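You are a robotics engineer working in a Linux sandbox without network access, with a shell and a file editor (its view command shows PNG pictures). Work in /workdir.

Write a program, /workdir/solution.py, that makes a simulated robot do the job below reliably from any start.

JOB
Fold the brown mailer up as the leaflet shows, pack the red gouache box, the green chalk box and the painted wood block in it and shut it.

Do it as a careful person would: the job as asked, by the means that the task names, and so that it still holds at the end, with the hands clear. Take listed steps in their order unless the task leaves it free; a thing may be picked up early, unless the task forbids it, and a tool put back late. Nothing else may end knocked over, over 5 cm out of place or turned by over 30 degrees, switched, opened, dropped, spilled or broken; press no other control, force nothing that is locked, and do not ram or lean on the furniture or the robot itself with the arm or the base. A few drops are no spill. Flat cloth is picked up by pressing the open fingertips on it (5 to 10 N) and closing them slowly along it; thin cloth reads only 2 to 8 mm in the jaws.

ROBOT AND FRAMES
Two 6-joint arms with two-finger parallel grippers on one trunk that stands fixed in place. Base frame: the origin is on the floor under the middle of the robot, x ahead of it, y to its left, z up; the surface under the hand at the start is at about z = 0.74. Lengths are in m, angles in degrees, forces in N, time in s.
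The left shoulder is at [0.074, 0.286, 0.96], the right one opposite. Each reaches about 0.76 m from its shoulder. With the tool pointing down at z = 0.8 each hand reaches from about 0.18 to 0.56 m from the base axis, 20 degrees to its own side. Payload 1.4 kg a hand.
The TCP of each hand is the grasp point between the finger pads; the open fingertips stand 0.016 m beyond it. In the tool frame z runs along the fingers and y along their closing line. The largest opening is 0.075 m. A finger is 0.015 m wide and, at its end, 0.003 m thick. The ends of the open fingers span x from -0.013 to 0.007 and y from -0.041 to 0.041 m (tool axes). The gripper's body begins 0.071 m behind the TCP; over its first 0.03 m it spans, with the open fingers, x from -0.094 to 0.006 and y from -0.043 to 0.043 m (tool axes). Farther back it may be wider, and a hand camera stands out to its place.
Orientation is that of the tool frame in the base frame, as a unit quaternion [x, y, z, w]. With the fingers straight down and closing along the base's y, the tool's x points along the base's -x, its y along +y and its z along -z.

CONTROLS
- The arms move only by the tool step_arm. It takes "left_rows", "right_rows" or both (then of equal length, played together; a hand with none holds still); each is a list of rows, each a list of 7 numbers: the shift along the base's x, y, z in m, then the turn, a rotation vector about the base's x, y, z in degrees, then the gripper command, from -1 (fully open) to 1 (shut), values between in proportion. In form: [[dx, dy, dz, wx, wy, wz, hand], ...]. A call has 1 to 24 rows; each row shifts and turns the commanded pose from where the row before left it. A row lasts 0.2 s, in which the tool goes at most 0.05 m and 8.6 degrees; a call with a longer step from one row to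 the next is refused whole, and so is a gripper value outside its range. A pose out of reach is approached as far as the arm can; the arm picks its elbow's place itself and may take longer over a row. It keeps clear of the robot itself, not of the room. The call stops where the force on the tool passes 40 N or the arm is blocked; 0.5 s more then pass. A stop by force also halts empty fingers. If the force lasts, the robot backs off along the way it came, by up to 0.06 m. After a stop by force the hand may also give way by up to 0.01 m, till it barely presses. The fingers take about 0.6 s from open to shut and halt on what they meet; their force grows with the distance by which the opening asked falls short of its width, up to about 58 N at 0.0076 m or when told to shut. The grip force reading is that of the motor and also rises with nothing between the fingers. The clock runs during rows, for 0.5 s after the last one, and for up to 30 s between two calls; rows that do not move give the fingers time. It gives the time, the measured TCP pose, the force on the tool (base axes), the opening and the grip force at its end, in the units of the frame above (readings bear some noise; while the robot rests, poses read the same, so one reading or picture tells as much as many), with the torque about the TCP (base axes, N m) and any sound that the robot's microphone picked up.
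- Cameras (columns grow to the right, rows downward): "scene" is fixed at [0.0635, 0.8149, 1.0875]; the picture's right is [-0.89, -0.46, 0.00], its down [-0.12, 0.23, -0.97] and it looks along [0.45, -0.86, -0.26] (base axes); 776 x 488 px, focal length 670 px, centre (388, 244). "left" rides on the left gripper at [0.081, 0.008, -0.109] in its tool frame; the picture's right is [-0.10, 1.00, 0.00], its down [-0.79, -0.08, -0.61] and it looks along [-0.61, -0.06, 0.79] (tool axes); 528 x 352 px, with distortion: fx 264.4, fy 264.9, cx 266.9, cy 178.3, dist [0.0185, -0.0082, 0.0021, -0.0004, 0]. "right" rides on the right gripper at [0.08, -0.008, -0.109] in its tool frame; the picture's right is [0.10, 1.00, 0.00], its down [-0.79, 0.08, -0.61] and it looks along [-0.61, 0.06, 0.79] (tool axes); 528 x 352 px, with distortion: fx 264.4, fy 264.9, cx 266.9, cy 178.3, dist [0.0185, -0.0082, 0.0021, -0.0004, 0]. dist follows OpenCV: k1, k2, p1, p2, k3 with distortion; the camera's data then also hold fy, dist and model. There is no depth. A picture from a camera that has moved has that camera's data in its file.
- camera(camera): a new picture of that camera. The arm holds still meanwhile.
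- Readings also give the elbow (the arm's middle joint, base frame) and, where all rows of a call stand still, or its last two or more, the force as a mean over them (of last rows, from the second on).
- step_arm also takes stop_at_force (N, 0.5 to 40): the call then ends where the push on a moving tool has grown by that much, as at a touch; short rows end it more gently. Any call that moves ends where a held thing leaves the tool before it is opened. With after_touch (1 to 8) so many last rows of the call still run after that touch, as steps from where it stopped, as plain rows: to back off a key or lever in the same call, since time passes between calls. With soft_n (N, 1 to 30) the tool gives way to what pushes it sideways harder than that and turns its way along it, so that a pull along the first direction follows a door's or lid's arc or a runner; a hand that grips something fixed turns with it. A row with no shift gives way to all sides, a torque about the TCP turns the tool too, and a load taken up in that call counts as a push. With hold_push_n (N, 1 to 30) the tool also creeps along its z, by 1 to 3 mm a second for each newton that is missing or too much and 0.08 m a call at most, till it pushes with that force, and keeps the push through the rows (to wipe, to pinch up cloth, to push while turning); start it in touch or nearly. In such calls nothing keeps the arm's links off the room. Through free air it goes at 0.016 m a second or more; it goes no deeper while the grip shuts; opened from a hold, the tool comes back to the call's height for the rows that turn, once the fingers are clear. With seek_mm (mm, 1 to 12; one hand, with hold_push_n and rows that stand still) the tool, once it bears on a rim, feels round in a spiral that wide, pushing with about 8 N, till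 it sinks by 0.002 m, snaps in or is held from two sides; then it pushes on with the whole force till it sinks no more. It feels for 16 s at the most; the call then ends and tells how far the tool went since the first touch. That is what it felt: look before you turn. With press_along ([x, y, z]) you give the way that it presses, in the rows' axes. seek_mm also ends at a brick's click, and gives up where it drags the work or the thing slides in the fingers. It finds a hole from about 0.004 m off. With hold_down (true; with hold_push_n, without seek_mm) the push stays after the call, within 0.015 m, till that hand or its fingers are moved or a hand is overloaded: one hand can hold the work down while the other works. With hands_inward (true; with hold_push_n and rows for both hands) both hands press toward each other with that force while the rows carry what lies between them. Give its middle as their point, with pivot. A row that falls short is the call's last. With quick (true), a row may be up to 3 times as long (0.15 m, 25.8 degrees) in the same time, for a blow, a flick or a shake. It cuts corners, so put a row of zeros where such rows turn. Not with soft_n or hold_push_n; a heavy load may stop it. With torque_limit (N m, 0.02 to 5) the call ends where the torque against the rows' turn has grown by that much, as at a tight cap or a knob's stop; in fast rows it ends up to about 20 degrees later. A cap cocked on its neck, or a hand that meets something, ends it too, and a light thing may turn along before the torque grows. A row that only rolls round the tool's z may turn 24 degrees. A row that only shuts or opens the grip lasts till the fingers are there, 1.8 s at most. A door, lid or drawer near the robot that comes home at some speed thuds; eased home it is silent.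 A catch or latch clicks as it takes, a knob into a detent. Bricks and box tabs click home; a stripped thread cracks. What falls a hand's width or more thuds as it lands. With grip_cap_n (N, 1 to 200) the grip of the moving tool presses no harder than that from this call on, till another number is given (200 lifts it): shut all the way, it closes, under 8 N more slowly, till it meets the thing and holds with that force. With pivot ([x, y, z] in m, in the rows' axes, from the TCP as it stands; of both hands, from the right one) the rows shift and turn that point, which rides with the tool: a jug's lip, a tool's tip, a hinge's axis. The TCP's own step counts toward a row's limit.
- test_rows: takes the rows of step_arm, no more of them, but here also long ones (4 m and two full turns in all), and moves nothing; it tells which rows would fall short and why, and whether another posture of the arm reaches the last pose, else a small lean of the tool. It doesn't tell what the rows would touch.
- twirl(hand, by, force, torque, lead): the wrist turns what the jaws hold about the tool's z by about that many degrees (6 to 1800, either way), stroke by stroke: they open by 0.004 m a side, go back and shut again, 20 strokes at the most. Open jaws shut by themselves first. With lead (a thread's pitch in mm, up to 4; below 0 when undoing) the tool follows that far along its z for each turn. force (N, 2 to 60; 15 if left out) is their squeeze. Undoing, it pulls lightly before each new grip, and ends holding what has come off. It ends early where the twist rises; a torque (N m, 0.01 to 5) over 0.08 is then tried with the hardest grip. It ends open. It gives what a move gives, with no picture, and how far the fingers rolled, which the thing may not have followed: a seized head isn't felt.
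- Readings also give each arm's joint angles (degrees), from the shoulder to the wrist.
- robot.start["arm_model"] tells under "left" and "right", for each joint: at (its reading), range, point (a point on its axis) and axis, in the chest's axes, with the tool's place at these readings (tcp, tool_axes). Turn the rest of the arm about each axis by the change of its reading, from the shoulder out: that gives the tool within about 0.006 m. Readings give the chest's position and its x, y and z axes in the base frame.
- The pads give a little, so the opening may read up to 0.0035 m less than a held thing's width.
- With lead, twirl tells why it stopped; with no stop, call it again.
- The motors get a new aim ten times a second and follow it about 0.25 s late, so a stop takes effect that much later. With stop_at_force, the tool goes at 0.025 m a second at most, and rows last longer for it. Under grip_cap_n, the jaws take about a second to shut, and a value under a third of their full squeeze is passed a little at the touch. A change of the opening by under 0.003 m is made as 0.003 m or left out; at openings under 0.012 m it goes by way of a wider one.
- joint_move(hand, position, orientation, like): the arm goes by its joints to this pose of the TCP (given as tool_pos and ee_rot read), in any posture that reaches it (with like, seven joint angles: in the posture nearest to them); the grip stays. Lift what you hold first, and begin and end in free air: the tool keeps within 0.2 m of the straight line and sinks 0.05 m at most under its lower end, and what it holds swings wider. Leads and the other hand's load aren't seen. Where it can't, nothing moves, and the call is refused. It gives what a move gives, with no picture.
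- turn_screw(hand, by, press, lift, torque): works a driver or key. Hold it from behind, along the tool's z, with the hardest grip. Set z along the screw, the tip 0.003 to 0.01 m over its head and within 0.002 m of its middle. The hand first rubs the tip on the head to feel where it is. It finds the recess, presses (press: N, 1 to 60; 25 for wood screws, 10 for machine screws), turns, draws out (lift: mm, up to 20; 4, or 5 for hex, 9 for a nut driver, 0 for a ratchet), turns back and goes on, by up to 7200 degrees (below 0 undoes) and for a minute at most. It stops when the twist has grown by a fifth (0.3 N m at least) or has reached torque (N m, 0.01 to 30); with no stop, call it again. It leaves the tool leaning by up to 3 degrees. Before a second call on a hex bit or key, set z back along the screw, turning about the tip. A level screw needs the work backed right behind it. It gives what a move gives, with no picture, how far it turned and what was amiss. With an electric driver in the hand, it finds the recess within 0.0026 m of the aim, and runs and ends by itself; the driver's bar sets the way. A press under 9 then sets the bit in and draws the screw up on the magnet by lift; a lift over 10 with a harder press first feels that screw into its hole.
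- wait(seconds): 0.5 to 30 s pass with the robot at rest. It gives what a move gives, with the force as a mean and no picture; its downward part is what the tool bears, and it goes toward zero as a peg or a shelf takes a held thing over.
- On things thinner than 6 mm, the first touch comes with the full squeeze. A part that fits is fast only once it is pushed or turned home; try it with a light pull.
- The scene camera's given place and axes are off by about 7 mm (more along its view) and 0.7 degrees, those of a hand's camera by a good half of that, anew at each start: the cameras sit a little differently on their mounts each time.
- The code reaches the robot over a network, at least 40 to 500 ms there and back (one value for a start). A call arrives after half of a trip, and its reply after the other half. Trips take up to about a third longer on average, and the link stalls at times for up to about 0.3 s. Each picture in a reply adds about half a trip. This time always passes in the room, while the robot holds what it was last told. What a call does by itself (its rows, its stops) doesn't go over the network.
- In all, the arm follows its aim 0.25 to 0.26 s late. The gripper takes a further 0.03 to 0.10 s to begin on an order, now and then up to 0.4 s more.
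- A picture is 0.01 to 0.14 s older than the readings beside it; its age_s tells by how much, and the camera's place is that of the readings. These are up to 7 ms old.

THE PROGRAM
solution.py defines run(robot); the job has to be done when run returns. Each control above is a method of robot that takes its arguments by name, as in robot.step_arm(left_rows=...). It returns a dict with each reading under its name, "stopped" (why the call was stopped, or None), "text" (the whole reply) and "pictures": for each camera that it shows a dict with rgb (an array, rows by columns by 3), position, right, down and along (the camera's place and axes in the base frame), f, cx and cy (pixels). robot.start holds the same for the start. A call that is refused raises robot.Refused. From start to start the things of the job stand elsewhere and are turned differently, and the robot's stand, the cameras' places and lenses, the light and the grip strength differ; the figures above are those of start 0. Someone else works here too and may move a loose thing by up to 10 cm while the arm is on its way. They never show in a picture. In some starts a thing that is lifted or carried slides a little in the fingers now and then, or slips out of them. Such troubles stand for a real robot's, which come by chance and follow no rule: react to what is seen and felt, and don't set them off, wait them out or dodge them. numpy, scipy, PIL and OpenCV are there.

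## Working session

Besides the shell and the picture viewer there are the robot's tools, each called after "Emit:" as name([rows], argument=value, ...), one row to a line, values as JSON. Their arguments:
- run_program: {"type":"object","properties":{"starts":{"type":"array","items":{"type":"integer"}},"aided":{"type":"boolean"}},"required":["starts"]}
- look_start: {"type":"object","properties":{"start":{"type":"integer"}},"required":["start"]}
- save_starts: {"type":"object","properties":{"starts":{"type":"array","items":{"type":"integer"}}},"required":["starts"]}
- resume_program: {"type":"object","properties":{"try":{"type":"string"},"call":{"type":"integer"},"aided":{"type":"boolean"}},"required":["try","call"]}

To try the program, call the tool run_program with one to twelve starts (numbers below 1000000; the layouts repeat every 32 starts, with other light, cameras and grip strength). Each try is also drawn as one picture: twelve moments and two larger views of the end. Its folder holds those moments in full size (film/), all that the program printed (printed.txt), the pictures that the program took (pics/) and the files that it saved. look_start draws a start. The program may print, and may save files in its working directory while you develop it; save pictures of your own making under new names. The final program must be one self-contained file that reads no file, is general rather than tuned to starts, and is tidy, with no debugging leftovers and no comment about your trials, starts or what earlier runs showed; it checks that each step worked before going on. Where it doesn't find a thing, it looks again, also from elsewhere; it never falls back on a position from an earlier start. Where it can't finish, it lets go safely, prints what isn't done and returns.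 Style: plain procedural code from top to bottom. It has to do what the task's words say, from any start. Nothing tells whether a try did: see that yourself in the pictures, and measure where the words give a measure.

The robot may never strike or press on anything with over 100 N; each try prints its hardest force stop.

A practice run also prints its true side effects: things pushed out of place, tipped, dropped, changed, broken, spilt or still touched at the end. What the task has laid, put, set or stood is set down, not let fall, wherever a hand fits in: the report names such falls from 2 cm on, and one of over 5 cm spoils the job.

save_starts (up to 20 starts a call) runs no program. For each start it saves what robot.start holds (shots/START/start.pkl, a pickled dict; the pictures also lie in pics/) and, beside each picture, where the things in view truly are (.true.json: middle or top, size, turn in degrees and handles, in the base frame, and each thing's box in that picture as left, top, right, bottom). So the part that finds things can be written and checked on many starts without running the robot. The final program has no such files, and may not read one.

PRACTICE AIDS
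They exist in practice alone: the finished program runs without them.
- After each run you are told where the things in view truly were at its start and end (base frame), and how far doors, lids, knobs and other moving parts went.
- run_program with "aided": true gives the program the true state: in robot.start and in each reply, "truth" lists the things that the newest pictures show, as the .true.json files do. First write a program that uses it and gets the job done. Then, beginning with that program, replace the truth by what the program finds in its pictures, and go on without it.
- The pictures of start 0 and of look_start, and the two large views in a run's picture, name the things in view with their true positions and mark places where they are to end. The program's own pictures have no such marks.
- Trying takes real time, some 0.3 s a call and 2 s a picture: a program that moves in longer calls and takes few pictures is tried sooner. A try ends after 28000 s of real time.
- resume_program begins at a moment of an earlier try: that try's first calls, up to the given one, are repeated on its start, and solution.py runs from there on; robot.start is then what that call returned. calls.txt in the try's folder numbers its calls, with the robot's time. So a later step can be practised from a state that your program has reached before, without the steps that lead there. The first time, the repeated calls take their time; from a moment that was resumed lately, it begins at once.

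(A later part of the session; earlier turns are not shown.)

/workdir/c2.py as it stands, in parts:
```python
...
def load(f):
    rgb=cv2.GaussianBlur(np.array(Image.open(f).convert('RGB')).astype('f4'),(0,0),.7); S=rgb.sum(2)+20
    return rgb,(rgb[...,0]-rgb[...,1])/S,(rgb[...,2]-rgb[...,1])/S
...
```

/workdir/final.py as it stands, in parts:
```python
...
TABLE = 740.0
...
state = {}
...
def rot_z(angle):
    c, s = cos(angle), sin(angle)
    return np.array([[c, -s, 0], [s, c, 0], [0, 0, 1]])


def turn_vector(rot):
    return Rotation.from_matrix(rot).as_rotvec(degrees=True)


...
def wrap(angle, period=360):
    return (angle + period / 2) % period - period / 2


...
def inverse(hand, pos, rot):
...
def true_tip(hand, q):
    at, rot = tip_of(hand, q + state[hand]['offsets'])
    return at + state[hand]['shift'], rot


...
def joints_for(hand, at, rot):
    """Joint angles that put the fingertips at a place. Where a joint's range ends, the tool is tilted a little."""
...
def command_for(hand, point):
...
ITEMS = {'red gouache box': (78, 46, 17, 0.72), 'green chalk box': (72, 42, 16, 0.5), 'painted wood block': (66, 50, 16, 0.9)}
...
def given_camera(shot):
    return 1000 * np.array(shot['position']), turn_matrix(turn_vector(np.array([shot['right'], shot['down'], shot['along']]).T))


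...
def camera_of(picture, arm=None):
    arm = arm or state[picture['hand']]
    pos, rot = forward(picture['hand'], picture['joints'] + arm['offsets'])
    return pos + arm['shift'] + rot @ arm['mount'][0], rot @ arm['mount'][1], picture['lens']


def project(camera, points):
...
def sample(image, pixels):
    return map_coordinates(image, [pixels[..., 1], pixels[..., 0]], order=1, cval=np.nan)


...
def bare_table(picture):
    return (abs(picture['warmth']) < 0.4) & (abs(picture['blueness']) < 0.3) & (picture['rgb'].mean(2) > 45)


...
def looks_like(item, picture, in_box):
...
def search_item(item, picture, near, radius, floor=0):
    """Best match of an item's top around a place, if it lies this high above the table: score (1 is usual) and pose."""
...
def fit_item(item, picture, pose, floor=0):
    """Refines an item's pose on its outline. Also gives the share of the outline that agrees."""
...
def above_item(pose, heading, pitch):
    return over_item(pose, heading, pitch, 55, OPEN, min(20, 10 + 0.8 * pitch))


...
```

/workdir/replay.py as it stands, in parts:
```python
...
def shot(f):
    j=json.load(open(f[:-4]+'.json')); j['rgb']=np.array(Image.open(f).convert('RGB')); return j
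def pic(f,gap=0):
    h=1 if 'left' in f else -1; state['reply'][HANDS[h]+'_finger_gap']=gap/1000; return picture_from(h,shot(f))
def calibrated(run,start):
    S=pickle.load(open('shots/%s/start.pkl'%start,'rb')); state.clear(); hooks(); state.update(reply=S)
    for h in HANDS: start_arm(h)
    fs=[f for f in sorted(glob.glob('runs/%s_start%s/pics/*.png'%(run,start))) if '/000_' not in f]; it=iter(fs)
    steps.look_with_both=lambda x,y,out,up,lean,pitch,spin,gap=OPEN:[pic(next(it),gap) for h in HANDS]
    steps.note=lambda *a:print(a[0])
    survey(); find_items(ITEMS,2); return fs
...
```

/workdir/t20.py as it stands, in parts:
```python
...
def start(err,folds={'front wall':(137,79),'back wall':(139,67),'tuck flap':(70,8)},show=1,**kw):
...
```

View /workdir/v/strip.png

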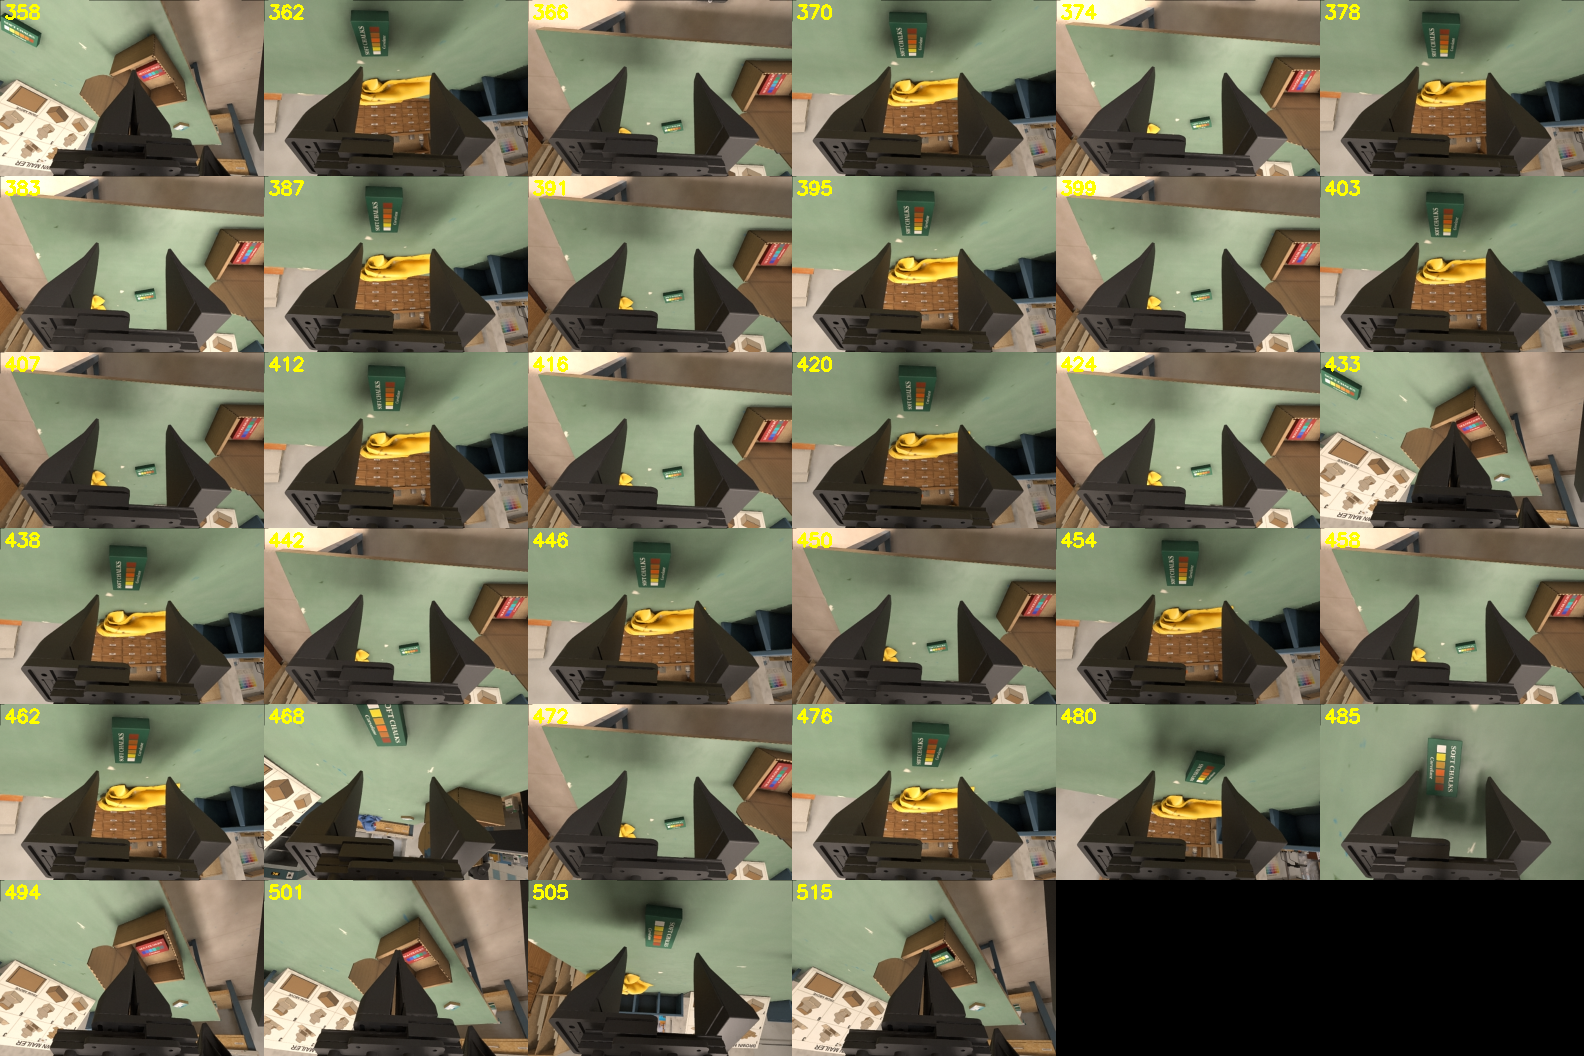

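```bash
cd /workdir && sed -n 1,6p runs/083_start138/calls.txt | cut -c1-260; grep -c . runs/083_start138/calls.txt; cat replay.py | head -60
```

```text
1 2.3 s step_arm
2 2.5 s camera
3 3.0 s camera
4 6.4 s step_arm
5 6.7 s camera
6 7.2 s camera
576
"""replays the pictures of an unaided run through the vision code: python3 replay.py RUN START"""
import sys,glob,json,pickle
from devrun import *
import vision
from PIL import Image
def shot(f):
    j=json.load(open(f[:-4]+'.json')); j['rgb']=np.array(Image.open(f).convert('RGB')); return j
def pic(f,gap=0):
    h=1 if 'left' in f else -1; state['reply'][HANDS[h]+'_finger_gap']=gap/1000; return picture_from(h,shot(f))
def calibrated(run,start):
    S=pickle.load(open('shots/%s/start.pkl'%start,'rb')); state.clear(); hooks(); state.update(reply=S)
    for h in HANDS: start_arm(h)
    fs=[f for f in sorted(glob.glob('runs/%s_start%s/pics/*.png'%(run,start))) if '/000_' not in f]; it=iter(fs)
    steps.look_with_both=lambda x,y,out,up,lean,pitch,spin,gap=OPEN:[pic(next(it),gap) for h in HANDS]
    steps.note=lambda *a:print(a[0])
    survey(); find_items(ITEMS,2); return fs
if __name__=='__main__':
    fs=calibrated('071','119'); state['surveyed']=lambda:0; mark_work_area(); pickle.dump(keep(),open('st119.pkl','wb')); print(state['box'],state['lid_hand'])
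```

```bash
cd /workdir && sed -n 330,420p solution.py; sed -n 565,590p solution.py; ls shots | tr '\n' ' '; ls *.py | tr '\n' ' '
```

```text
    return np.array(points), np.array(directions)


def panel_edges():
    """For points along all panel edges: the panel's number, the point, the edge's direction and the way out of the panel."""
    parts = []
    for i, corners in enumerate(CORNERS):
        points, directions = along_edges(np.vstack([corners, corners[:1]]), 5, shortest=10)
        outward = np.cross(directions, [0, 0, 1])
        outward *= np.sign(((points - corners.mean(0)) * outward).sum())
        parts.append((np.full(len(points), i), points, directions, outward))
    return [np.concatenate(part) for part in zip(*parts)]


PANELS = mailer_panels()
CORNERS = [np.c_[outline, np.zeros(len(outline))] for *_, outline in PANELS.values()]
EDGES = panel_edges()


def panel_frames(pose, folds):
    """Rotations and shifts that take each panel from the flat blank to its place in the room."""
    frames = {None: (rot_z(pose[2]), np.array([pose[0], pose[1], TABLE + CARD / 2]))}
    for name, (parent, point, axis, _) in PANELS.items():
        rot, shift = frames[parent]
        folded = rot @ turn_matrix(np.multiply([*axis, 0], folds[name])) if folds.get(name) else rot
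        frames[name] = folded, shift + (rot - folded) @ [*point, 0]
    return [np.array(part[1:]) for part in zip(*frames.values())]


def placed(frames, panel, points):
    return np.einsum('nij,nj->ni', frames[0][panel], points) + frames[1][panel]


def given_camera(shot):
    return 1000 * np.array(shot['position']), turn_matrix(turn_vector(np.array([shot['right'], shot['down'], shot['along']]).T))


def start_arm(hand):
    pos, rot = read_pose(hand)
    eye, axes = given_camera(state['reply']['pictures'][HANDS[hand]])
    mount = rot.T @ (eye - pos), rot.T @ axes
    state[hand] = dict(offsets=np.zeros(6), shift=np.zeros(3), mount=mount, given_mount=mount)
    start_from_readings(hand)


def picture_from(hand, shot):
    """A camera's first picture sets its brightness, and the table's colour, from which all other colours are reckoned."""
    arm = state[hand]
    eye, axes = given_camera(shot)
    rot = axes @ arm['given_mount'][1].T
    joints = inverse(hand, eye - rot @ arm['given_mount'][0], rot)[0] - BACKLASH * arm['heading']
    rgb = cv2.GaussianBlur(shot['rgb'].astype(np.float32), (0, 0), 0.7) * arm.setdefault('gain', USUAL_LIGHT / float(shot['rgb'].mean()))
    warmth = (rgb[..., 0] - rgb[..., 1]) / (rgb.sum(2) + 20)
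    blueness = (rgb[..., 2] - rgb[..., 1]) / (rgb.sum(2) + 20)
    if 'table_colour' not in arm:
        lit = rgb.mean(2) > 70
        green = lit & (warmth + blueness < np.percentile((warmth + blueness)[lit], 8) + 0.04)
        arm['table_colour'] = np.median(warmth[green]), np.median(blueness[green])
    return dict(hand=hand, joints=joints, gap=read_gap(hand), rgb=rgb,
                warmth=(warmth - arm['table_colour'][0]) / 0.105, blueness=(blueness - arm['table_colour'][1]) / 0.105,
                lens=(shot['f'], shot.get('fy', shot['f']), shot['cx'], shot['cy'], *shot.get('dist', [0] * 5)))


def take_picture(hand):
    return picture_from(hand, state['robot'].camera(camera=HANDS[hand])['pictures'][HANDS[hand]])


def mounted(mount, change):
    return mount[0] + change[3:6], turn_matrix(change[:3]) @ mount[1]


def camera_of(picture, arm=None):
    arm = arm or state[picture['hand']]
    pos, rot = forward(picture['hand'], picture['joints'] + arm['offsets'])
    return pos + arm['shift'] + rot @ arm['mount'][0], rot @ arm['mount'][1], picture['lens']


def project(camera, points):
    pos, axes, (fx, fy, cx, cy, k1, k2, p1, p2, _) = camera
    local = (points - pos) @ axes
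    depth = np.maximum(local[..., 2], 1)
    x, y = local[..., 0] / depth, local[..., 1] / depth
    r = np.minimum(x * x + y * y, 2.5)
    bend = 1 + k1 * r + k2 * r * r
    x, y = x * bend + 2 * p1 * x * y + p2 * (r + 2 * x * x), y * bend + p1 * (r + 2 * y * y) + 2 * p2 * x * y
    return np.stack([fx * x + cx, fy * y + cy], -1)


def sample(image, pixels):
    return map_coordinates(image, [pixels[..., 1], pixels[..., 0]], order=1, cval=np.nan)



def card_coloured(picture):
    return (abs(picture['warmth'] - 1.15) < 0.55) & (picture['blueness'] < -0.08) & (picture['rgb'].mean(2) > 30)


def bare_table(picture):
    return (abs(picture['warmth']) < 0.4) & (abs(picture['blueness']) < 0.3) & (picture['rgb'].mean(2) > 45)


def before_table(picture):
    """Pixels that have the table behind them. Elsewhere the floor and the furniture may look like card."""
    mask = np.zeros(picture['warmth'].shape, np.uint8)
    pos, axes, _ = camera = camera_of(picture)
    points = map_points()[state['table']]
    points = points[(points - pos) @ axes[:, 2] > 60]
    columns, rows = np.int32(project(camera, points).round()).T
    inside = (columns >= 0) & (columns < mask.shape[1]) & (rows >= 0) & (rows < mask.shape[0])
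    mask[rows[inside], columns[inside]] = 1
    return cv2.morphologyEx(mask, cv2.MORPH_CLOSE, np.ones((9, 9))) > 0


def card_or_table(picture):
    return np.float32(card_coloured(picture) & before_table(picture)) - bare_table(picture)


0 1 10 11 119 12 13 14 15 16 17 18 19 2 20 21 22 23 24 25 26 27 28 29 3 30 31 4 5 6 7 8 9 acts.py avg.py body.py build.py c1.py c2.py c3.py c4.py c5.py c6.py c7.py c8.py c9.py cal1.py cal10.py cal2.py cal3.py cal4.py cal5.py cal6.py cal7.py cal8.py cal9.py clr.py col.py crest.py dev.py devrun.py dry.py ed.py env.py exp1.py exp2.py exp3.py exp4.py far.py final.py final_066.py final_070.py final_082.py fing.py fing2.py fit0.py fr.py fr2.py g1.py g2.py geo.py guard.py in1.py in2.py in3.py inbox.py inbox_all.py it1.py it2.py it3.py it4.py k1.py k2.py kin0.py lag.py lifts.py lk.py lk2.py lk3.py loc.py motion.py motion_062.py motion_078.py motion_082.py motion_v1.py mv1.py n1.py n2.py near.py p.py plot.py rect.py replay.py sheet.py sim.py solution.py steps.py steps_062.py steps_063.py steps_065.py steps_066.py steps_070.py steps_078.py steps_082.py steps_v1.py strip.py t1.py t10.py t11.py t12.py t13.py t14.py t1b.py t2.py t20.py t21.py t22.py t23.py t24.py t25.py t26.py t27.py t28.py t29.py t3.py t30.py t31.py t32.py t33.py t34.py t35.py t36.py t37.py t4.py t5.py t6.py t7.py t8.py t9.py undefined.py vision.py vision_062.py vision_070.py vision_078.py vision_082.py vision_v1.py vt.py vt2.py wrapper.py 
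```

Emit:
save_starts(starts=[134,135,136,137,138,139,140,141,142,143,150,151])

```text
shots/134: start.pkl, pics/000_scene.true.json, pics/000_right.true.json, pics/000_left.true.json
shots/135: start.pkl, pics/000_scene.true.json, pics/000_right.true.json, pics/000_left.true.json
shots/136: start.pkl, pics/000_scene.true.json, pics/000_right.true.json, pics/000_left.true.json
shots/137: start.pkl, pics/000_scene.true.json, pics/000_right.true.json, pics/000_left.true.json
shots/138: start.pkl, pics/000_scene.true.json, pics/000_right.true.json, pics/000_left.true.json
shots/139: start.pkl, pics/000_scene.true.json, pics/000_right.true.json, pics/000_left.true.json
shots/140: start.pkl, pics/000_scene.true.json, pics/000_right.true.json, pics/000_left.true.json
shots/141: start.pkl, pics/000_scene.true.json, pics/000_right.true.json, pics/000_left.true.json
shots/142: start.pkl, pics/000_scene.true.json, pics/000_right.true.json, pics/000_left.true.json
shots/143: start.pkl, pics/000_scene.true.json, pics/000_right.true.json, pics/000_left.true.json
shots/150: start.pkl, pics/000_scene.true.json, pics/000_right.true.json, pics/000_left.true.json
shots/151: start.pkl, pics/000_scene.true.json, pics/000_right.true.json, pics/000_left.true.json
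```

```bash
cd /workdir && cat > g138.py <<'E'
from replay import *
import cv2
fs=calibrated('083','138')
item='green chalk box'; print(state['items'][item])
tiles=[]
for n in (362,370,387,438,462,476,480,485,505):
    f='runs/083_start138/pics/%03d_right.png'%n; p=pic(f,75)
    s,pose=search_item(item,p,state['items'][item] if n<500 else np.array([400,-370,0]),130)
    fp,ag=fit_item(item,p,pose)
    L,W,H,_=ITEMS[item]
    g=np.array([(u,v,0) for u in np.linspace(-L/2+3,L/2-3,20) for v in np.linspace(-W/2+3,W/2-3,12)])@rot_z(fp[2]).T+[*fp[:2],TABLE+H]
    px=project(camera_of(p),g)
    w,b,l=[sample(x,px) for x in (p['warmth'],p['blueness'],p['rgb'].mean(2))]
    print(n,'score %.2f'%s,pose.round(),fp.round(),'agree %.2f'%ag,'warmth',np.nanpercentile(w,[10,30,50]).round(2),'blue',np.nanpercentile(b,[30,50,70]).round(2),'light',np.nanpercentile(l,[10,50]).round())
    m=looks_like(item,p,False); t=bare_table(p)
    v=np.clip(p['rgb'],0,255).astype(np.uint8)[...,::-1].copy(); o=np.zeros_like(v); o[m]=(0,255,0); o[t]=(90,90,90)
    tiles.append(np.vstack([v[:200,130:400],o[:200,130:400]]))
cv2.imwrite('v/g138.png',np.hstack(tiles[:1]+tiles[3:8]))
E
python3 g138.py
```

```text
agree [204 229 179 186 168 179 204 209 138 126 159 159 156 199 182 196  97  71 146 210]
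survey
[ 598.  -262.3  110.3]
362 score 0.27 [ 544. -217.   90.] [ 548. -219.   97.] agree 0.09 warmth [-1.2 -0.3 -0. ] blue [-0.4 -0.1 -0.1] light [52. 97.]
370 score 0.39 [ 547. -223.   90.] [ 543. -225.   88.] agree 0.09 warmth [-1.2 -0.4 -0. ] blue [-0.3 -0.1 -0.1] light [57. 94.]
387 score 0.41 [ 547. -223.   90.] [ 545. -228.  109.] agree 0.16 warmth [-1.2 -0.4 -0.1] blue [-0.4 -0.1 -0.1] light [ 59. 103.]
438 score 0.49 [ 550. -223.   90.] [ 549. -233.   82.] agree 0.12 warmth [-1.1 -0.2 -0. ] blue [-0.4 -0.1 -0.1] light [58. 96.]
462 score 0.66 [ 568. -232.  102.] [ 569. -224.  110.] agree 0.41 warmth [-1.2 -1.  -0.1] blue [-0.4 -0.3 -0.1] light [53. 80.]
476 score 0.95 [ 580. -238.  114.] [ 579. -239.  118.] agree 0.36 warmth [-1.2 -1.  -0.6] blue [-0.4 -0.4 -0.2] light [53. 71.]
480 score 1.08 [ 598. -244.  108.] [ 608. -262.  110.] agree 1.00 warmth [-1.2 -0.9 -0.4] blue [-0.5 -0.4 -0.2] light [51. 85.]
485 score 0.55 [ 613. -256.  108.] [ 612. -258.  110.] agree 0.96 warmth [-0.8 -0.6 -0.4] blue [-0.2 -0.1 -0.1] light [ 63. 100.]
505 score 0.99 [ 364. -364.    0.] [ 374. -367.   -1.] agree 0.64 warmth [-1.  -0.8 -0.5] blue [-0.4 -0.3 -0.2] light [43. 98.]
```

```bash
cd /workdir && cat > g138.py <<'E'
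from replay import *
import cv2
fs=calibrated('083','138')
item='green chalk box'; print(state['items'][item], state[-1]['offsets'].round(1))
tiles=[]
for n in (362,366,438,462,468,476,480,485):
    f='runs/083_start138/pics/%03d_right.png'%n; p=pic(f,75)
    s,pose=search_item(item,p,state['items'][item],130)
    L,W,H,_=ITEMS[item]
    v=np.clip(p['rgb'],0,255).astype(np.uint8)[...,::-1].copy()
    for ps,c in ((pose,(0,0,255)),(np.array([610,-260,110.]),(0,255,255))):
        g=np.array([(1,1,0),(-1,1,0),(-1,-1,0),(1,-1,0)])*[L/2,W/2,0]@rot_z(ps[2]).T+[*ps[:2],TABLE+H]
        cv2.polylines(v,[np.int32(project(camera_of(p),g))],True,c,1)
    eye,axes=given_camera(shot(f)); c=camera_of(p)
    print(n,'%.2f'%s,pose.round(),'joints',p['joints'].round(),'given',eye.round(),'model',c[0].round(),'tip',true_tip(-1,p['joints'])[0].round(),turn_vector(c[1]@axes.T).round(1))
    cv2.putText(v,str(n),(4,18),0,.6,(0,255,255),2); tiles.append(v[:260,60:460])
cv2.imwrite('v/g138.png',np.vstack([np.hstack(tiles[:4]),np.hstack(tiles[4:])]))
E
python3 g138.py
```

```text
agree [204 229 179 186 168 179 204 209 138 126 159 159 156 199 182 196  97  71 146 210]
survey
[ 598.  -262.3  110.3] [ 1.3 -0.9  0.8 -6.3  0.5 -2.6]
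362 0.27 [ 544. -217.   90.] joints [ 13.  85.  14.  86. 123.  85.] given [ 531. -122.  821.] model [ 528. -120.  822.] tip [ 579. -245.  761.] [ 0.  -5.5  3.6]
366 0.99 [ 577. -268.  108.] joints [ -6.   7. 106.  76.  89.  -2.] given [ 216. -331. 1072.] model [ 212. -343. 1056.] tip [ 284. -334.  927.] [-0.6 -7.3  3.8]
438 0.49 [ 550. -223.   90.] joints [ 12.  77.  29.  79. 123.  84.] given [ 525. -127.  825.] model [ 522. -124.  826.] tip [ 572. -249.  764.] [ 0.  -5.5  3.6]
462 0.66 [ 568. -232.  102.] joints [ 12.  73.  32.  77. 123.  85.] given [ 530. -126.  840.] model [ 527. -124.  841.] tip [ 580. -248.  780.] [-0.1 -5.5  3.5]
468 0.11 [ 580. -277.   30.] joints [ -1.  73.  32.  86.  57. -92.] given [ 559. -382.  839.] model [ 570. -379.  842.] tip [ 550. -246.  780.] [ 0.6 -7.6  3.5]
476 0.95 [ 580. -238.  114.] joints [ 12.  72.  34.  75. 123.  84.] given [ 530. -125.  845.] model [ 527. -123.  846.] tip [ 582. -247.  786.] [-0.1 -5.5  3.5]
480 1.08 [ 598. -244.  108.] joints [ 15.  61.  55.  64. 122.  78.] given [ 492. -110.  853.] model [ 488. -108.  853.] tip [ 559. -222.  792.] [ 0.1 -5.7  3.5]
485 0.55 [ 613. -256.  108.] joints [ 16.  74.  36.  72. 112. -91.] given [ 609. -287.  925.] model [ 605. -279.  931.] tip [ 597. -257.  785.] [ 1.8 -4.9  3.5]
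```

View /workdir/v/g138.png

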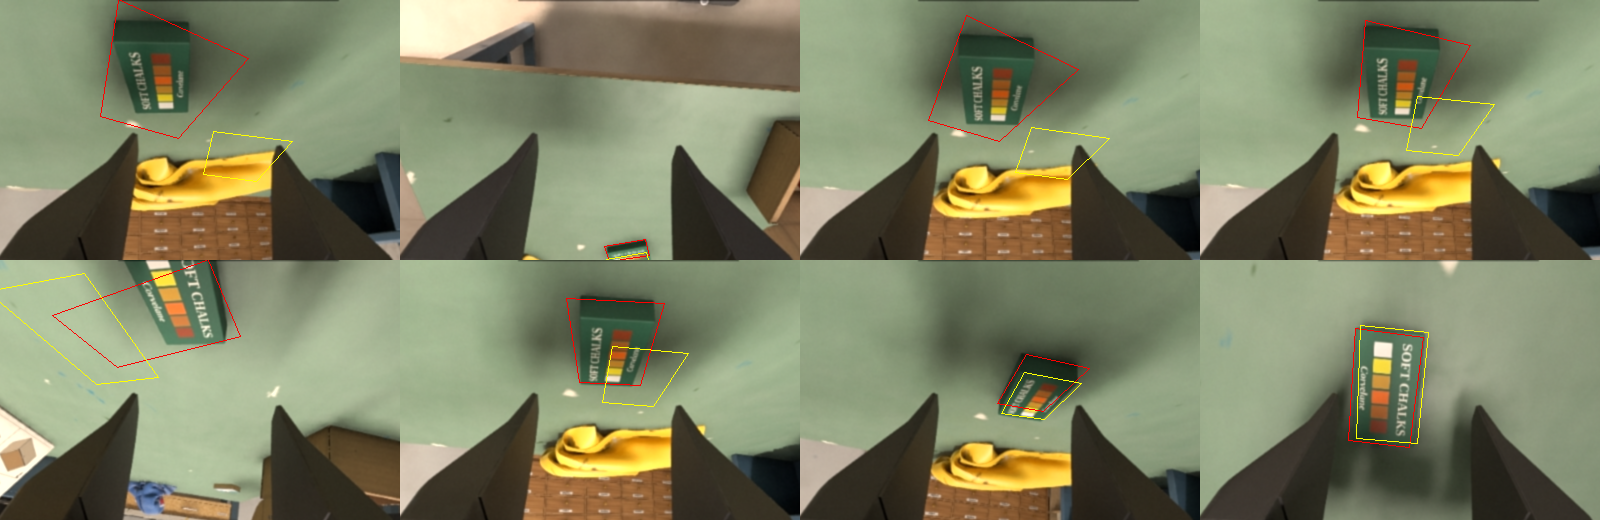

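```bash
cd /workdir && cat > g138b.py <<'E'
from replay import *
import cv2
fs=calibrated('083','138')
for n in (362,370,378,387,395,403,412,420,438,446,454,462,468,476,480,485,505):
    f='runs/083_start138/pics/%03d_right.png'%n; j=shot(f); p=pic(f,75); c=camera_of(p)
    print(n,np.round(1000*np.array(j['position'])),'age',j.get('age_s'),'along',np.round(j['along'],2),'right',np.round(j['right'],2),'model',c[0].round(),c[1][:,2].round(2),c[1][:,0].round(2),p['joints'].round())
j=shot('runs/083_start138/pics/362_right.png'); print({k:v for k,v in j.items() if k!='rgb'})
K=np.array([[j['f'],0,j['cx']],[0,j['fy'],j['cy']],[0,0,1]])
obj=np.array([(-36,-21,0),(-36,21,0),(36,21,0),(36,-21,0)],float)
img=np.array([(175,43),(248,43),(247,111),(190,113)],float)
for o in (obj,obj*[1,-1,1]):
    ok,r,t=cv2.solvePnP(o,img,K,np.array(j['dist']),flags=cv2.SOLVEPNP_IPPE); R=cv2.Rodrigues(r)[0]
    print('eye',(-R.T@t).ravel().round(),'along',R[2].round(2),'right',R[0].round(2))
E
python3 g138b.py; grep -n "" runs/083_start138/calls.txt | sed -n 335,362p | cut -d: -f2 | tr '\n' ';'
```

```text
agree [204 229 179 186 168 179 204 209 138 126 159 159 156 199 182 196  97  71 146 210]
survey
362 [ 531. -122.  821.] age 0.025 along [ 0.3 -0.9 -0.3] right [ 0.9  0.4 -0.2] model [ 528. -120.  822.] [ 0.4 -0.9 -0.3] [ 0.9  0.4 -0.1] [ 13.  85.  14.  86. 123.  85.]
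370 [ 531. -124.  825.] age 0.041 along [ 0.3 -0.9 -0.3] right [ 0.9  0.4 -0.2] model [ 528. -121.  826.] [ 0.4 -0.9 -0.3] [ 0.9  0.4 -0.1] [ 12.  79.  25.  80. 123.  85.]
378 [ 528. -126.  826.] age 0.031 along [ 0.3 -0.9 -0.3] right [ 0.9  0.4 -0.2] model [ 525. -123.  826.] [ 0.4 -0.9 -0.3] [ 0.9  0.4 -0.1] [ 12.  79.  25.  81. 123.  85.]
387 [ 528. -124.  829.] age 0.038 along [ 0.3 -0.9 -0.3] right [ 0.9  0.4 -0.2] model [ 525. -122.  830.] [ 0.4 -0.9 -0.3] [ 0.9  0.4 -0.1] [ 12.  78.  26.  80. 123.  84.]
395 [ 525. -125.  823.] age 0.028 along [ 0.3 -0.9 -0.3] right [ 0.9  0.4 -0.2] model [ 522. -123.  824.] [ 0.4 -0.9 -0.3] [ 0.9  0.4 -0.1] [ 12.  78.  27.  80. 123.  85.]
403 [ 526. -126.  823.] age 0.021 along [ 0.3 -0.9 -0.3] right [ 0.9  0.4 -0.2] model [ 522. -124.  824.] [ 0.4 -0.9 -0.3] [ 0.9  0.4 -0.1] [ 12.  78.  26.  81. 123.  85.]
412 [ 527. -125.  826.] age 0.035 along [ 0.3 -0.9 -0.3] right [ 0.9  0.4 -0.2] model [ 524. -122.  826.] [ 0.4 -0.9 -0.3] [ 0.9  0.4 -0.1] [ 12.  78.  26.  81. 123.  85.]
420 [ 526. -126.  825.] age 0.038 along [ 0.3 -0.9 -0.3] right [ 0.9  0.4 -0.2] model [ 523. -124.  825.] [ 0.4 -0.9 -0.3] [ 0.9  0.4 -0.1] [ 12.  77.  28.  80. 123.  85.]
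438 [ 525. -127.  825.] age 0.021 along [ 0.3 -0.9 -0.3] right [ 0.9  0.4 -0.2] model [ 522. -124.  826.] [ 0.4 -0.9 -0.3] [ 0.9  0.4 -0.1] [ 12.  77.  29.  79. 123.  84.]
446 [ 526. -126.  825.] age 0.037 along [ 0.3 -0.9 -0.3] right [ 0.9  0.3 -0.2] model [ 523. -123.  826.] [ 0.4 -0.9 -0.3] [ 0.9  0.4 -0.1] [ 12.  78.  26.  81. 123.  85.]
454 [ 527. -125.  829.] age 0.04 along [ 0.3 -0.9 -0.3] right [ 0.9  0.3 -0.2] model [ 524. -123.  829.] [ 0.4 -0.9 -0.3] [ 0.9  0.4 -0.1] [ 12.  77.  28.  80. 123.  85.]
462 [ 530. -126.  840.] age 0.033 along [ 0.3 -0.9 -0.3] right [ 0.9  0.4 -0.1] model [ 527. -124.  841.] [ 0.4 -0.9 -0.3] [ 0.9  0.4 -0.1] [ 12.  73.  32.  77. 123.  85.]
468 [ 559. -382.  839.] age 0.039 along [-0.1  0.9 -0.3] right [-1.  -0.1  0.1] model [ 570. -379.  842.] [-0.1  0.9 -0.3] [-1.  -0.1 -0. ] [ -1.  73.  32.  86.  57. -92.]
476 [ 530. -125.  845.] age 0.03 along [ 0.3 -0.9 -0.3] right [ 0.9  0.4 -0.1] model [ 527. -123.  846.] [ 0.4 -0.9 -0.3] [ 0.9  0.4 -0.1] [ 12.  72.  34.  75. 123.  84.]
480 [ 492. -110.  853.] age 0.035 along [ 0.4 -0.8 -0.4] right [ 0.8  0.5 -0.1] model [ 488. -108.  853.] [ 0.5 -0.8 -0.3] [ 0.8  0.6 -0.1] [ 15.  61.  55.  64. 122.  78.]
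485 [ 609. -287.  925.] age 0.036 along [-0.2  0.2 -1. ] right [-0.9 -0.4  0.1] model [ 605. -279.  931.] [-0.1  0.2 -1. ] [-0.9 -0.4 -0. ] [ 16.  74.  36.  72. 112. -91.]
505 [ 220. -359.  858.] age 0.038 along [ 0.9  0.  -0.4] right [-0.  1.  0.] model [ 223. -373.  854.] [ 0.9  0.1 -0.3] [-0.1  1.  -0.1] [-14.   8. 145.   2.  83.  -8.]
{'position': [0.5309, -0.1224, 0.8209], 'right': [0.9128, 0.3637, -0.1856], 'down': [0.2892, -0.2548, 0.9228], 'along': [0.2883, -0.896, -0.3378], 'f': 264.4, 'cx': 266.9, 'cy': 178.3, 'fy': 264.9, 'dist': [0.0185, -0.0082, 0.0021, -0.0004, 0], 'model': 'radial', 'age_s': 0.025}
eye [-157.    2.  113.] along [ 0.9  0.1 -0.3] right [-0.1  1.   0.1]
eye [-157.   -2. -113.] along [ 0.9 -0.1  0.3] right [-0.1 -1.  -0.1]
335 770.0 s camera;336 770.5 s camera;337 772.8 s step_arm;338 773.1 s test_rows;339 777.5 s step_arm;340 777.8 s camera;341 780.2 s step_arm;342 782.5 s step_arm;343 782.8 s camera;344 783.3 s camera;345 785.6 s step_arm;346 785.9 s test_rows;347 790.2 s step_arm;348 790.6 s camera;349 792.9 s step_arm;350 795.3 s step_arm;351 795.7 s camera;352 796.1 s camera;353 798.5 s step_arm;354 798.7 s test_rows;355 803.1 s step_arm;356 803.4 s camera;357 805.8 s step_arm;358 808.1 s step_arm;359 808.5 s camera;360 808.9 s camera;361 811.2 s step_arm;362 811.5 s test_rows;
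```

```bash
cd /workdir && cat > g138c.py <<'E'
from replay import *
fs=calibrated('083','138')
h=-1; print(state[h]['offsets'].round(2),state[h]['shift'].round(1))
for pose in ([598,-262,110.],[577,-268,108.],[610,-260,110.]):
    pose=np.array(pose); pt=above_item(pose,wrap(pose[2]+180),33); pt['contact']=np.zeros(3); pt['at']=np.array(pt['at'])
    q=joints_for(h,pt['at']-state[h]['shift'],pt['rot'])
    pos,rot=command_for(h,pt)
    print(pose,'q',q.round(),'margin',inverse(h,pt['at']-16*pt['rot'][:,2],pt['rot'])[1].round(1),'cmd',pos.round(),'cam',(pos+rot@state[h]['given_mount'][0]).round(),inverse(h,pos,rot)[0].round(),inverse(h,pos,rot)[1].round(1))
S=pickle.load(open('shots/138/start.pkl','rb')); print(S['arm_model']['right'])
E
python3 g138c.py; cat wrapper.py | head -70
```

```text
agree [204 229 179 186 168 179 204 209 138 126 159 159 156 199 182 196  97  71 146 210]
survey
[ 1.3 -0.9  0.8 -6.3  0.5 -2.6] [-15.2  -9.   -1.1]
[ 598. -262.  110.] q [ 13.  74.  27.  73. 123.  82.] margin 12.2 cmd [ 575. -250.  790.] cam [ 538. -129.  838.] [ 12.  77.  26.  80. 124.  86.] 2.7
[ 577. -268.  108.] q [ 13.  68.  39.  70. 123.  84.] margin 25.0 cmd [ 570. -251.  819.] cam [ 534. -129.  867.] [ 12.  67.  39.  75. 123.  88.] 12.4
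[ 610. -260.  110.] q [ 13.  78.  18.  75. 123.  82.] margin 0.3 cmd [ 584. -247.  788.] cam [ 541. -127.  836.] [ 12.  81.  17.  83. 124.  84.] 0.2
{'at': [35.1, 22.54, 0.0, 83.99, 74.92, 91.03, 34.34], 'range': [[-148.0, 173.0], [-88.0, 118.0], [0.0, 0.0], [2.0, 175.0], [-88.0, 88.0], [2.0, 178.0], [-118.0, 118.0]], 'point': [[0.06, -0.3, -0.0409], [0.0763, -0.2885, 0.0], [0.0763, -0.2885, 0.0], [0.1592, -0.2303, 0.2438], [0.3653, -0.0854, 0.2316], [0.3961, -0.0638, 0.1566], [0.3634, -0.0876, 0.1224]], 'axis': [[0.0, 0.0, 1.0], [-0.575, 0.8182, 0.0], [0.0, 0.0, 0.0], [-0.575, 0.8182, 0.0], [-0.575, 0.8182, 0.0], [-0.8179, -0.5748, 0.0254], [-0.0104, -0.0292, -0.9995]], 'slides': [False, False, False, False, False, False, False], 'tcp': [0.318, -0.092, -0.0081], 'tool_axes': [[-0.9999, -0.0133, 0.0108], [-0.0136, 0.9995, -0.0291], [-0.0104, -0.0292, -0.9995]]}
import sys; sys.path.insert(0,'/workdir')
from devrun import *
def run(robot): guarded(robot,lambda:whole())
```

```bash
cd /workdir && cat devrun.py; sed -n 318,342p runs/083_start138/calls.txt | tr '\n' ';'; echo; cat ed.py; cat build.py | head -40
```

```text
"""dev wrapper for the real simulator (and the stand-in)"""
import os,time,pickle,traceback,numpy as np
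np.set_printoptions(precision=1,suppress=True,linewidth=200)
import steps
from steps import *
SH={'front wall':'F','back wall':'B','lid':'Lid','tuck flap':'T','left ':'l','right ':'r','front ear':'fe','back ear':'be','outer wall':'O','wall top':'t','inner wall':'I','lid wing':'W'}
def short(n):
    n=n[13:]
    for a,b in SH.items():
        if n==a or (a not in('lid',) and a in n): n=n.replace(a,b)
    return n
def truth(): return state['reply'].get('truth') or []
def true_of(name):
    for t in truth():
        if t['name']==name: return np.array([t['centre'][0]*1000,t['centre'][1]*1000,t['yaw']])
def box_truth(): return true_of('brown mailer')
def true_folds():
    o={}
    for t in truth():
        n=t['name'][13:]
        if 'now' in t and t['name'].startswith('brown mailer '):
            s=1 if n.startswith('right') else -1 if n.startswith('left') else 0; n=n.split(' ',1)[1] if s else n
            n={'front wall':'front','back wall':'back','tuck flap':'tuck','outer wall':'outer','wall top':'top','inner wall':'inner','lid wing':'wing'}.get(n,n); o[(n,s) if s else n]=t['now']
    return o
LAST={}; SHOW=[0]; EXACT=[]
def note(tag,hand=None):
    o='%3d %3.0f %-6s'%(state['robot'].ncalls,state['reply']['time'],tag); Rb=rot_z(wrap(state['box'][2],90)) if 'box' in state else np.eye(3); I=lambda v:'('+','.join('%d'%round(x) for x in v)+')'
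    for h in ([hand] if hand in(1,-1) else list(HANDS) if hand==2 else []):
        p,R=read_tip(h); a=state[h]['aim']; m=np.array([1,h,1])
        o+=' %s e%s w%.0f F%s g%.0f'%(HANDS[h][0],I((p-a['at'])@Rb*m),np.linalg.norm(turn_vector(R@a['rot'].T)),I(reading(h,'contact_force')@Rb*m),read_gap(h))
    for t in truth():
        if 'now' in t and abs(t['now']-LAST.get(t['name'],0))>1.5: o+=' %s=%d'%(short(t['name']),round(t['now'])); LAST[t['name']]=t['now']
    if EXACT and tag=='crest': T=true_folds(); o+=' |'+' '.join('%.1f'%T[n,-hand] if (n,-hand) in T else '-' for n in('outer','top','inner'))+'|'
    b=box_truth()
    if b is not None and 'box' in state:
        d=b-state['box']; d[2]=wrap(d[2])
        if np.abs(d-LAST.get('box',0)).max()>1: o+=' box'+I(d); LAST['box']=d
    for t in truth():
        if t['name']=='brown mailer' and t.get('tilt'): o+=' tilt%d'%t['tilt']
    if state.get('margin',99)<6: o+=' margin%d'%state['margin']
    state['margin']=99; r=state['robot']
    o+=' '.join(getattr(r,'heard',[])); r.heard=[]
    if type(r).__name__=='Sim':
        if getattr(r,'clear',999)<45: o+=' CLEAR%d'%r.clear
        r.clear=999; t=r.touch; r.touch={}; g={}
        for (a,b),f in t.items():
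            if f>.3 and (hand not in(1,-1) or a.startswith(HANDS[hand]) or 'finger' not in a or b not in('base',)):
                k=a[0]+a.split()[-1].replace('finger','f').split('.')[0]+'|'+(short(' '*13+b) if 'finger' not in b else b); g[k]=max(g.get(k,0),f)
        o+='  {'+' '.join('%s %.0f'%x for x in g.items() if x[1]>SHOW[0])+'}'
        o+=' <'+' '.join('%s|%s %.0f'%(short(' '*13+a),short(' '*13+b),f) for (a,b),f in getattr(r,'cards',{}).items() if f>max(1,SHOW[0]))+'>'; r.cards={(0,0):0}
    print(o,flush=True)
import motion
steps.note=motion.note=note
class Proxy:
    def __init__(s,r,n): s.r=r; s.ncalls=n; s.heard=[]; s.Refused=r.Refused; s.start=r.start
    def call(s,name,**kw):
        assert time.time()-T0[0]<LIMIT[0],'out of real time'
        o=getattr(s.r,name)(**kw); s.ncalls+=1
        if name=='camera': SEEN.append(o.get('truth') or [])
        s.heard+=[' ['+l[:70]+']' for l in o['text'].split('\n') if any(w in l.lower() for w in('sound','hear','microphone','click','thud','snap'))]; return o
    def step_arm(s,**k): return s.call('step_arm',**k)
    def camera(s,**k): return s.call('camera',**k)
    def test_rows(s,**k): return s.call('test_rows',**k)
    def wait(s,**k): return s.call('wait',**k)
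    def joint_move(s,**k): return s.call('joint_move',**k)
def begin(robot,resume=None):
    state.clear(); LAST.clear(); hooks()
    if resume:
        n,st=pickle.load(open('/workdir/runs/%s/%s.pkl'%resume,'rb')); state.update(st,robot=Proxy(robot,n))
        for h in HANDS: state[h]['aim'].setdefault('contact',np.zeros(3)); state[h]['command']=(*state[h]['command'][:2],state[h]['aim']['gap'])
        if 'truth' in robot.start: state['reply']['truth']=robot.start['truth']
    else:
        state.update(robot=robot if type(robot).__name__=='Sim' else Proxy(robot,0),reply=robot.start)
        for h in HANDS:
            if robot.start['pictures']: start_arm(h)
            else: state[h]=dict(offsets=np.zeros(6),shift=np.zeros(3)); start_from_readings(h)
def keep(): return {k:(dict(v,pictures={}) if k=='reply' else v) for k,v in state.items() if k not in('robot','dev') and not callable(v)}
def mark(name):
    pickle.dump((state['robot'].ncalls,keep()),open(name+'.pkl','wb')); print('MARK',name,'call',state['robot'].ncalls,'real %.0f'%(time.time()-T0[0]))
T0=[0]; LIMIT=[9000]
def guarded(robot,f,resume=None):
    T0[0]=time.time(); begin(robot,resume)
    try: f()
    except Exception: print(traceback.format_exc()[-900:]); mark('failed')
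    finally: print('\n'*3000)
def snap(hand=None):
    return state['robot'].camera(camera=HANDS.get(hand,'scene'))
# stand-in
def local(s,exact=True):
    begin(s)
    if exact:
        for h in HANDS: state[h]['offsets']=s.off[HANDS[h]].copy(); start_from_readings(h)
        state['box']=box_truth()
def save(name):
    s=state['robot']; pickle.dump((s.snapshot(),s.vis,keep()),open('/workdir/states/'+name,'wb'))
def load(name):
    from sim import Sim
    snap,vis,st=pickle.load(open('/workdir/states/'+name,'rb')); s=Sim.__new__(Sim); s.__dict__.update(snap); s.vis=vis; s.film=[]; s.hook=None; s.filmdt=None
    state.clear(); state.update(st,robot=s); hooks(); return s
FAR=[(.33,-.45,0),(.5,-.45,0),(.45,.52,0)]
def look(loose,name=None,**kw):
    pics=look_at_box(loose,**kw); T=true_folds(); note('look')
    print('      agree',state['agree'],' '.join('%s %.0f/%s'%(k if isinstance(k,str) else k[0]+'%+d'%k[1],state['folds'][k],'%.0f'%T[k] if k in T else '?') for k in loose))
    if name: pickle.dump((pics,T,box_truth(),{k:v for k,v in state.items() if k not in('robot','dev')}),open(name+'.pics','wb'))
def known():
    state['folds'].update(true_folds())
def preset(folds,box=(.4,0,-90),**kw):
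    """stand-in with creases already set: name -> (largest angle, angle now)"""
    from sim import Sim
    import mujoco
    s=Sim(15,mailer=box,items=kw.pop('items',FAR),render=kw.pop('render',False),**kw)
    for h in HANDS: pass
    local(s); move_both({h:[key(h,-40,230,150,20,20)] for h in HANDS})
    for n,(mx,now) in folds.items():
        for c in [c for c in s.cr if c==n or c.split(' ',1)[-1]==n]:
            i=s.cr.index(c); s.amax[i]=np.radians(mx); s.d.qpos[s.ca[i]]=np.radians(now); s.rest[i]=max(np.radians(now*.84),.57*np.radians(mx)-.15); s.anchor[i]=np.radians(now)+.02
    mujoco.mj_forward(s.m,s.d); pause(.5); state['box']=box_truth(); state['folds']=true_folds(); note('preset'); return s
WALLS={'front wall':(160,89),'back wall':(162,90),'tuck flap':(70,10)}
EARS=dict(WALLS,**{'front ear':(160,85),'back ear':(145,82)})
def full(tag='full',cams=(None,1,-1)):
    T={}
    for c in cams:
        for t in snap(c).get('truth') or []: T[t['name']]=t
    state['reply']['truth']=list(T.values()); LAST.clear(); note(tag)
TRAY=dict(WALLS,**{'front wall':(142,90),'back wall':(142,90),'front ear':(160,90),'back ear':(145,90),'outer wall':(92,90),'wall top':(90,90),'inner wall':(125,90)})
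STACK=[(.405,0,0,.0032),(.405,0,0,.0204),(.405,0,0,.0366)]

SEEN=[]; OVERRIDE=[]; SCENE=[]
def merge(n):
    T={t['name']:t for t in truth()}
    for L in SEEN[-n:]: T.update({t['name']:t for t in L})
    if T: state['reply']['truth']=list(T.values())
def nm(k): return k if isinstance(k,str) else k[0]+'%+d'%k[1]
def dump(tag,*data):
    if type(state['robot']).__name__!='Sim': pickle.dump((*data,{k:v for k,v in keep().items() if k not in('table','work area','reply')}),open('%s%03d.pics'%(tag,state['robot'].ncalls),'wb'))
def half(p): return dict(p,rgb=cv2.imencode('.jpg',np.uint8(p['rgb'].round()),[1,98,cv2.IMWRITE_JPEG_SAMPLING_FACTOR,cv2.IMWRITE_JPEG_SAMPLING_FACTOR_444])[1],warmth=0,blueness=0)
def whole_pic(p):
    rgb=np.float32(cv2.imdecode(p['rgb'],1)); c=state[p['hand']]['table_colour']; S=rgb.sum(2)+20
    return dict(p,rgb=rgb,warmth=((rgb[...,0]-rgb[...,1])/S-c[0])/.105,blueness=((rgb[...,2]-rgb[...,1])/S-c[1])/.105)
def looked(pics,loose,pose,folds,agree,n):
    merge(len(pics)); T=true_folds(); B=box_truth(); dump('look',list(map(half,pics)),loose,T,B); bad=''
    txt=' '.join('%s %.0f/%s'%(nm(k),folds[k],'%.0f'%T[k] if k in T else '?') for k in loose)
    if B is not None:
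        d=pose-B; d[2]=wrap(d[2]); txt+=' err%s'%d
        if np.hypot(*d[:2])>18 or abs(d[2])>5: bad=' WRONG POSE'; pose=B.copy() if OVERRIDE else pose
    for k in loose:
        if k in T and abs(T[k]-folds[k])>15: bad+=' WRONG '+nm(k); folds[k]=T[k] if OVERRIDE else folds[k]
    if SCENE and type(state['robot']).__name__!='Sim': snap(); merge(1)
    state['box']=pose; note('look'); print('         agree %d/%d'%(agree,n),txt,bad,flush=True); return pose,folds
def item_err(item,pose):
    t=true_of(item)
    if t is None: return '?'
    d=pose-t; d[2]=wrap(d[2],180); return str(d)
def hovered(item,score,pic,grip): merge(1); dump('item',half(pic),item,true_of(item)); print('         %s score %.2f at %s err %s grip %s'%(item[:5],score,state['items'][item],item_err(item,state['items'][item]),np.array(grip)))
def packed(item,score,pose,pic):
    merge(1); dump('in',half(pic),item,true_of(item)); t=true_of(item); B=box_truth()
    print('         %s score %.2f err %s'%(item[:5],score,item_err(item,pose)),'' if t is None or B is None else 'from box %s'%np.r_[(t-B)[:2],wrap(t[2]-B[2]-90,180)],[(round(x['centre'][2]*1000-740),x.get('tilt',0)) for x in truth() if x['name']==item])
def surveyed():
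    merge(4); print('         edge',state['edge'],'far',state['far'],'lid hand',state['lid_hand'],'box',state['box'],*['%s %.2f %s'%(i[:3],s,item_err(i,p)) for i,(s,p) in state['found'].items()])
    m=np.dstack([state['table']*120,state['table']*120+state['work area']*100,state['work area']*100]).astype('u1')
    for p in state['items'].values(): m[distance_to(p)<25]=255
    cv2.imwrite('map.png',m[::-1,::-1])
def hooks(): state.update(looked=looked,hovered=hovered,boxed=packed,surveyed=surveyed)
TAGS='survey cleared turn edge back front box ears+1 ears-1 side+1 side-1 red gre pai tuck wing+1 wing-1 shut'.split()
def whole(first=None,last=None,tries=None):
    for name,(what,*job) in list(zip(TAGS,jobs()))[TAGS.index(first) if first else 0:TAGS.index(last)+1 if last else None]:
        print('==',name); EXACT[:]=[1]*name.startswith('side'); SCENE[:]=[1]*(name[:4] in('tuck','wing','shut')); need(persist(*job),what); mark(name)
    if not last: withdraw(); full('end')
def which(robot,cands):
    """the (run, mark) whose reply is the one that this resumed run starts with"""
    for c in cands:
        n,st=pickle.load(open('/workdir/runs/%s/%s.pkl'%c[:2],'rb'))
        if np.allclose(st['reply']['left_tool_pos'],robot.start['left_tool_pos'],atol=6e-4) and abs(st['reply']['time']-robot.start['time'])<1: return c
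    raise SystemExit('no mark fits')
def resumed(robot,cands,tries=1):
    c=which(robot,cands); print('began',time.strftime('%X'),c); guarded(robot,lambda:whole(*c[2:],tries=tries),c[:2])
318 744.1 s step_arm;319 744.4 s camera;320 744.9 s camera;321 747.2 s step_arm;322 747.5 s test_rows;323 751.9 s step_arm;324 752.2 s camera;325 754.5 s step_arm;326 756.9 s step_arm;327 757.3 s camera;328 757.7 s camera;329 760.0 s step_arm;330 760.3 s test_rows;331 764.7 s step_arm;332 765.0 s camera;333 767.3 s step_arm;334 769.7 s step_arm;335 770.0 s camera;336 770.5 s camera;337 772.8 s step_arm;338 773.1 s test_rows;339 777.5 s step_arm;340 777.8 s camera;341 780.2 s step_arm;342 782.5 s step_arm;
import re
class File:
    def __init__(f,n): f.n=n; f.s=open(n).read()
    def rep(f,a,b):
        assert f.s.count(a)==1,(f.s.count(a),a); f.s=f.s.replace(a,b)
    def fn(f,name,new):
        m=re.search(r'^def %s\(.*?(?=^def |\Z)'%name,f.s,re.S|re.M); f.s=(f.s[:m.start()]+(new.strip('\n')+'\n\n\n' if new else '')+f.s[m.end():]).rstrip('\n')+'\n'
    def save(f): open(f.n,'w').write(f.s)
"""motion.py + vision.py + steps.py -> final.py (no dev hooks)"""
import re,ast
parts=[open(n+'.py').read() for n in('motion','vision','steps')]
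s='\n\n'.join(parts)
s=re.sub(r'^(import|from) .*\n','',s,flags=re.M)
s=s.replace("def note(tag, hand=None): pass\n\n\n","")
s=re.sub(r"^ *(note\(|state\['(surveyed|margin|found)'\]|pose, folds = state\['looked'\]).*\n",'',s,flags=re.M)
head=open('head.txt').read()
s=head+'\n'+s.lstrip('\n')
s=re.sub(r'\n{4,}','\n\n\n',s); s=re.sub(r'\n\n\n([A-Z_]+ = )',r'\n\n\n\1',s)
ast.parse(s); assert not re.search(r"note\(|hovered|boxed|looked'|open\(",s)
open('final.py','w').write(s); print(len(s.split('\n')),'lines, longest',max(map(len,s.split('\n'))))
```

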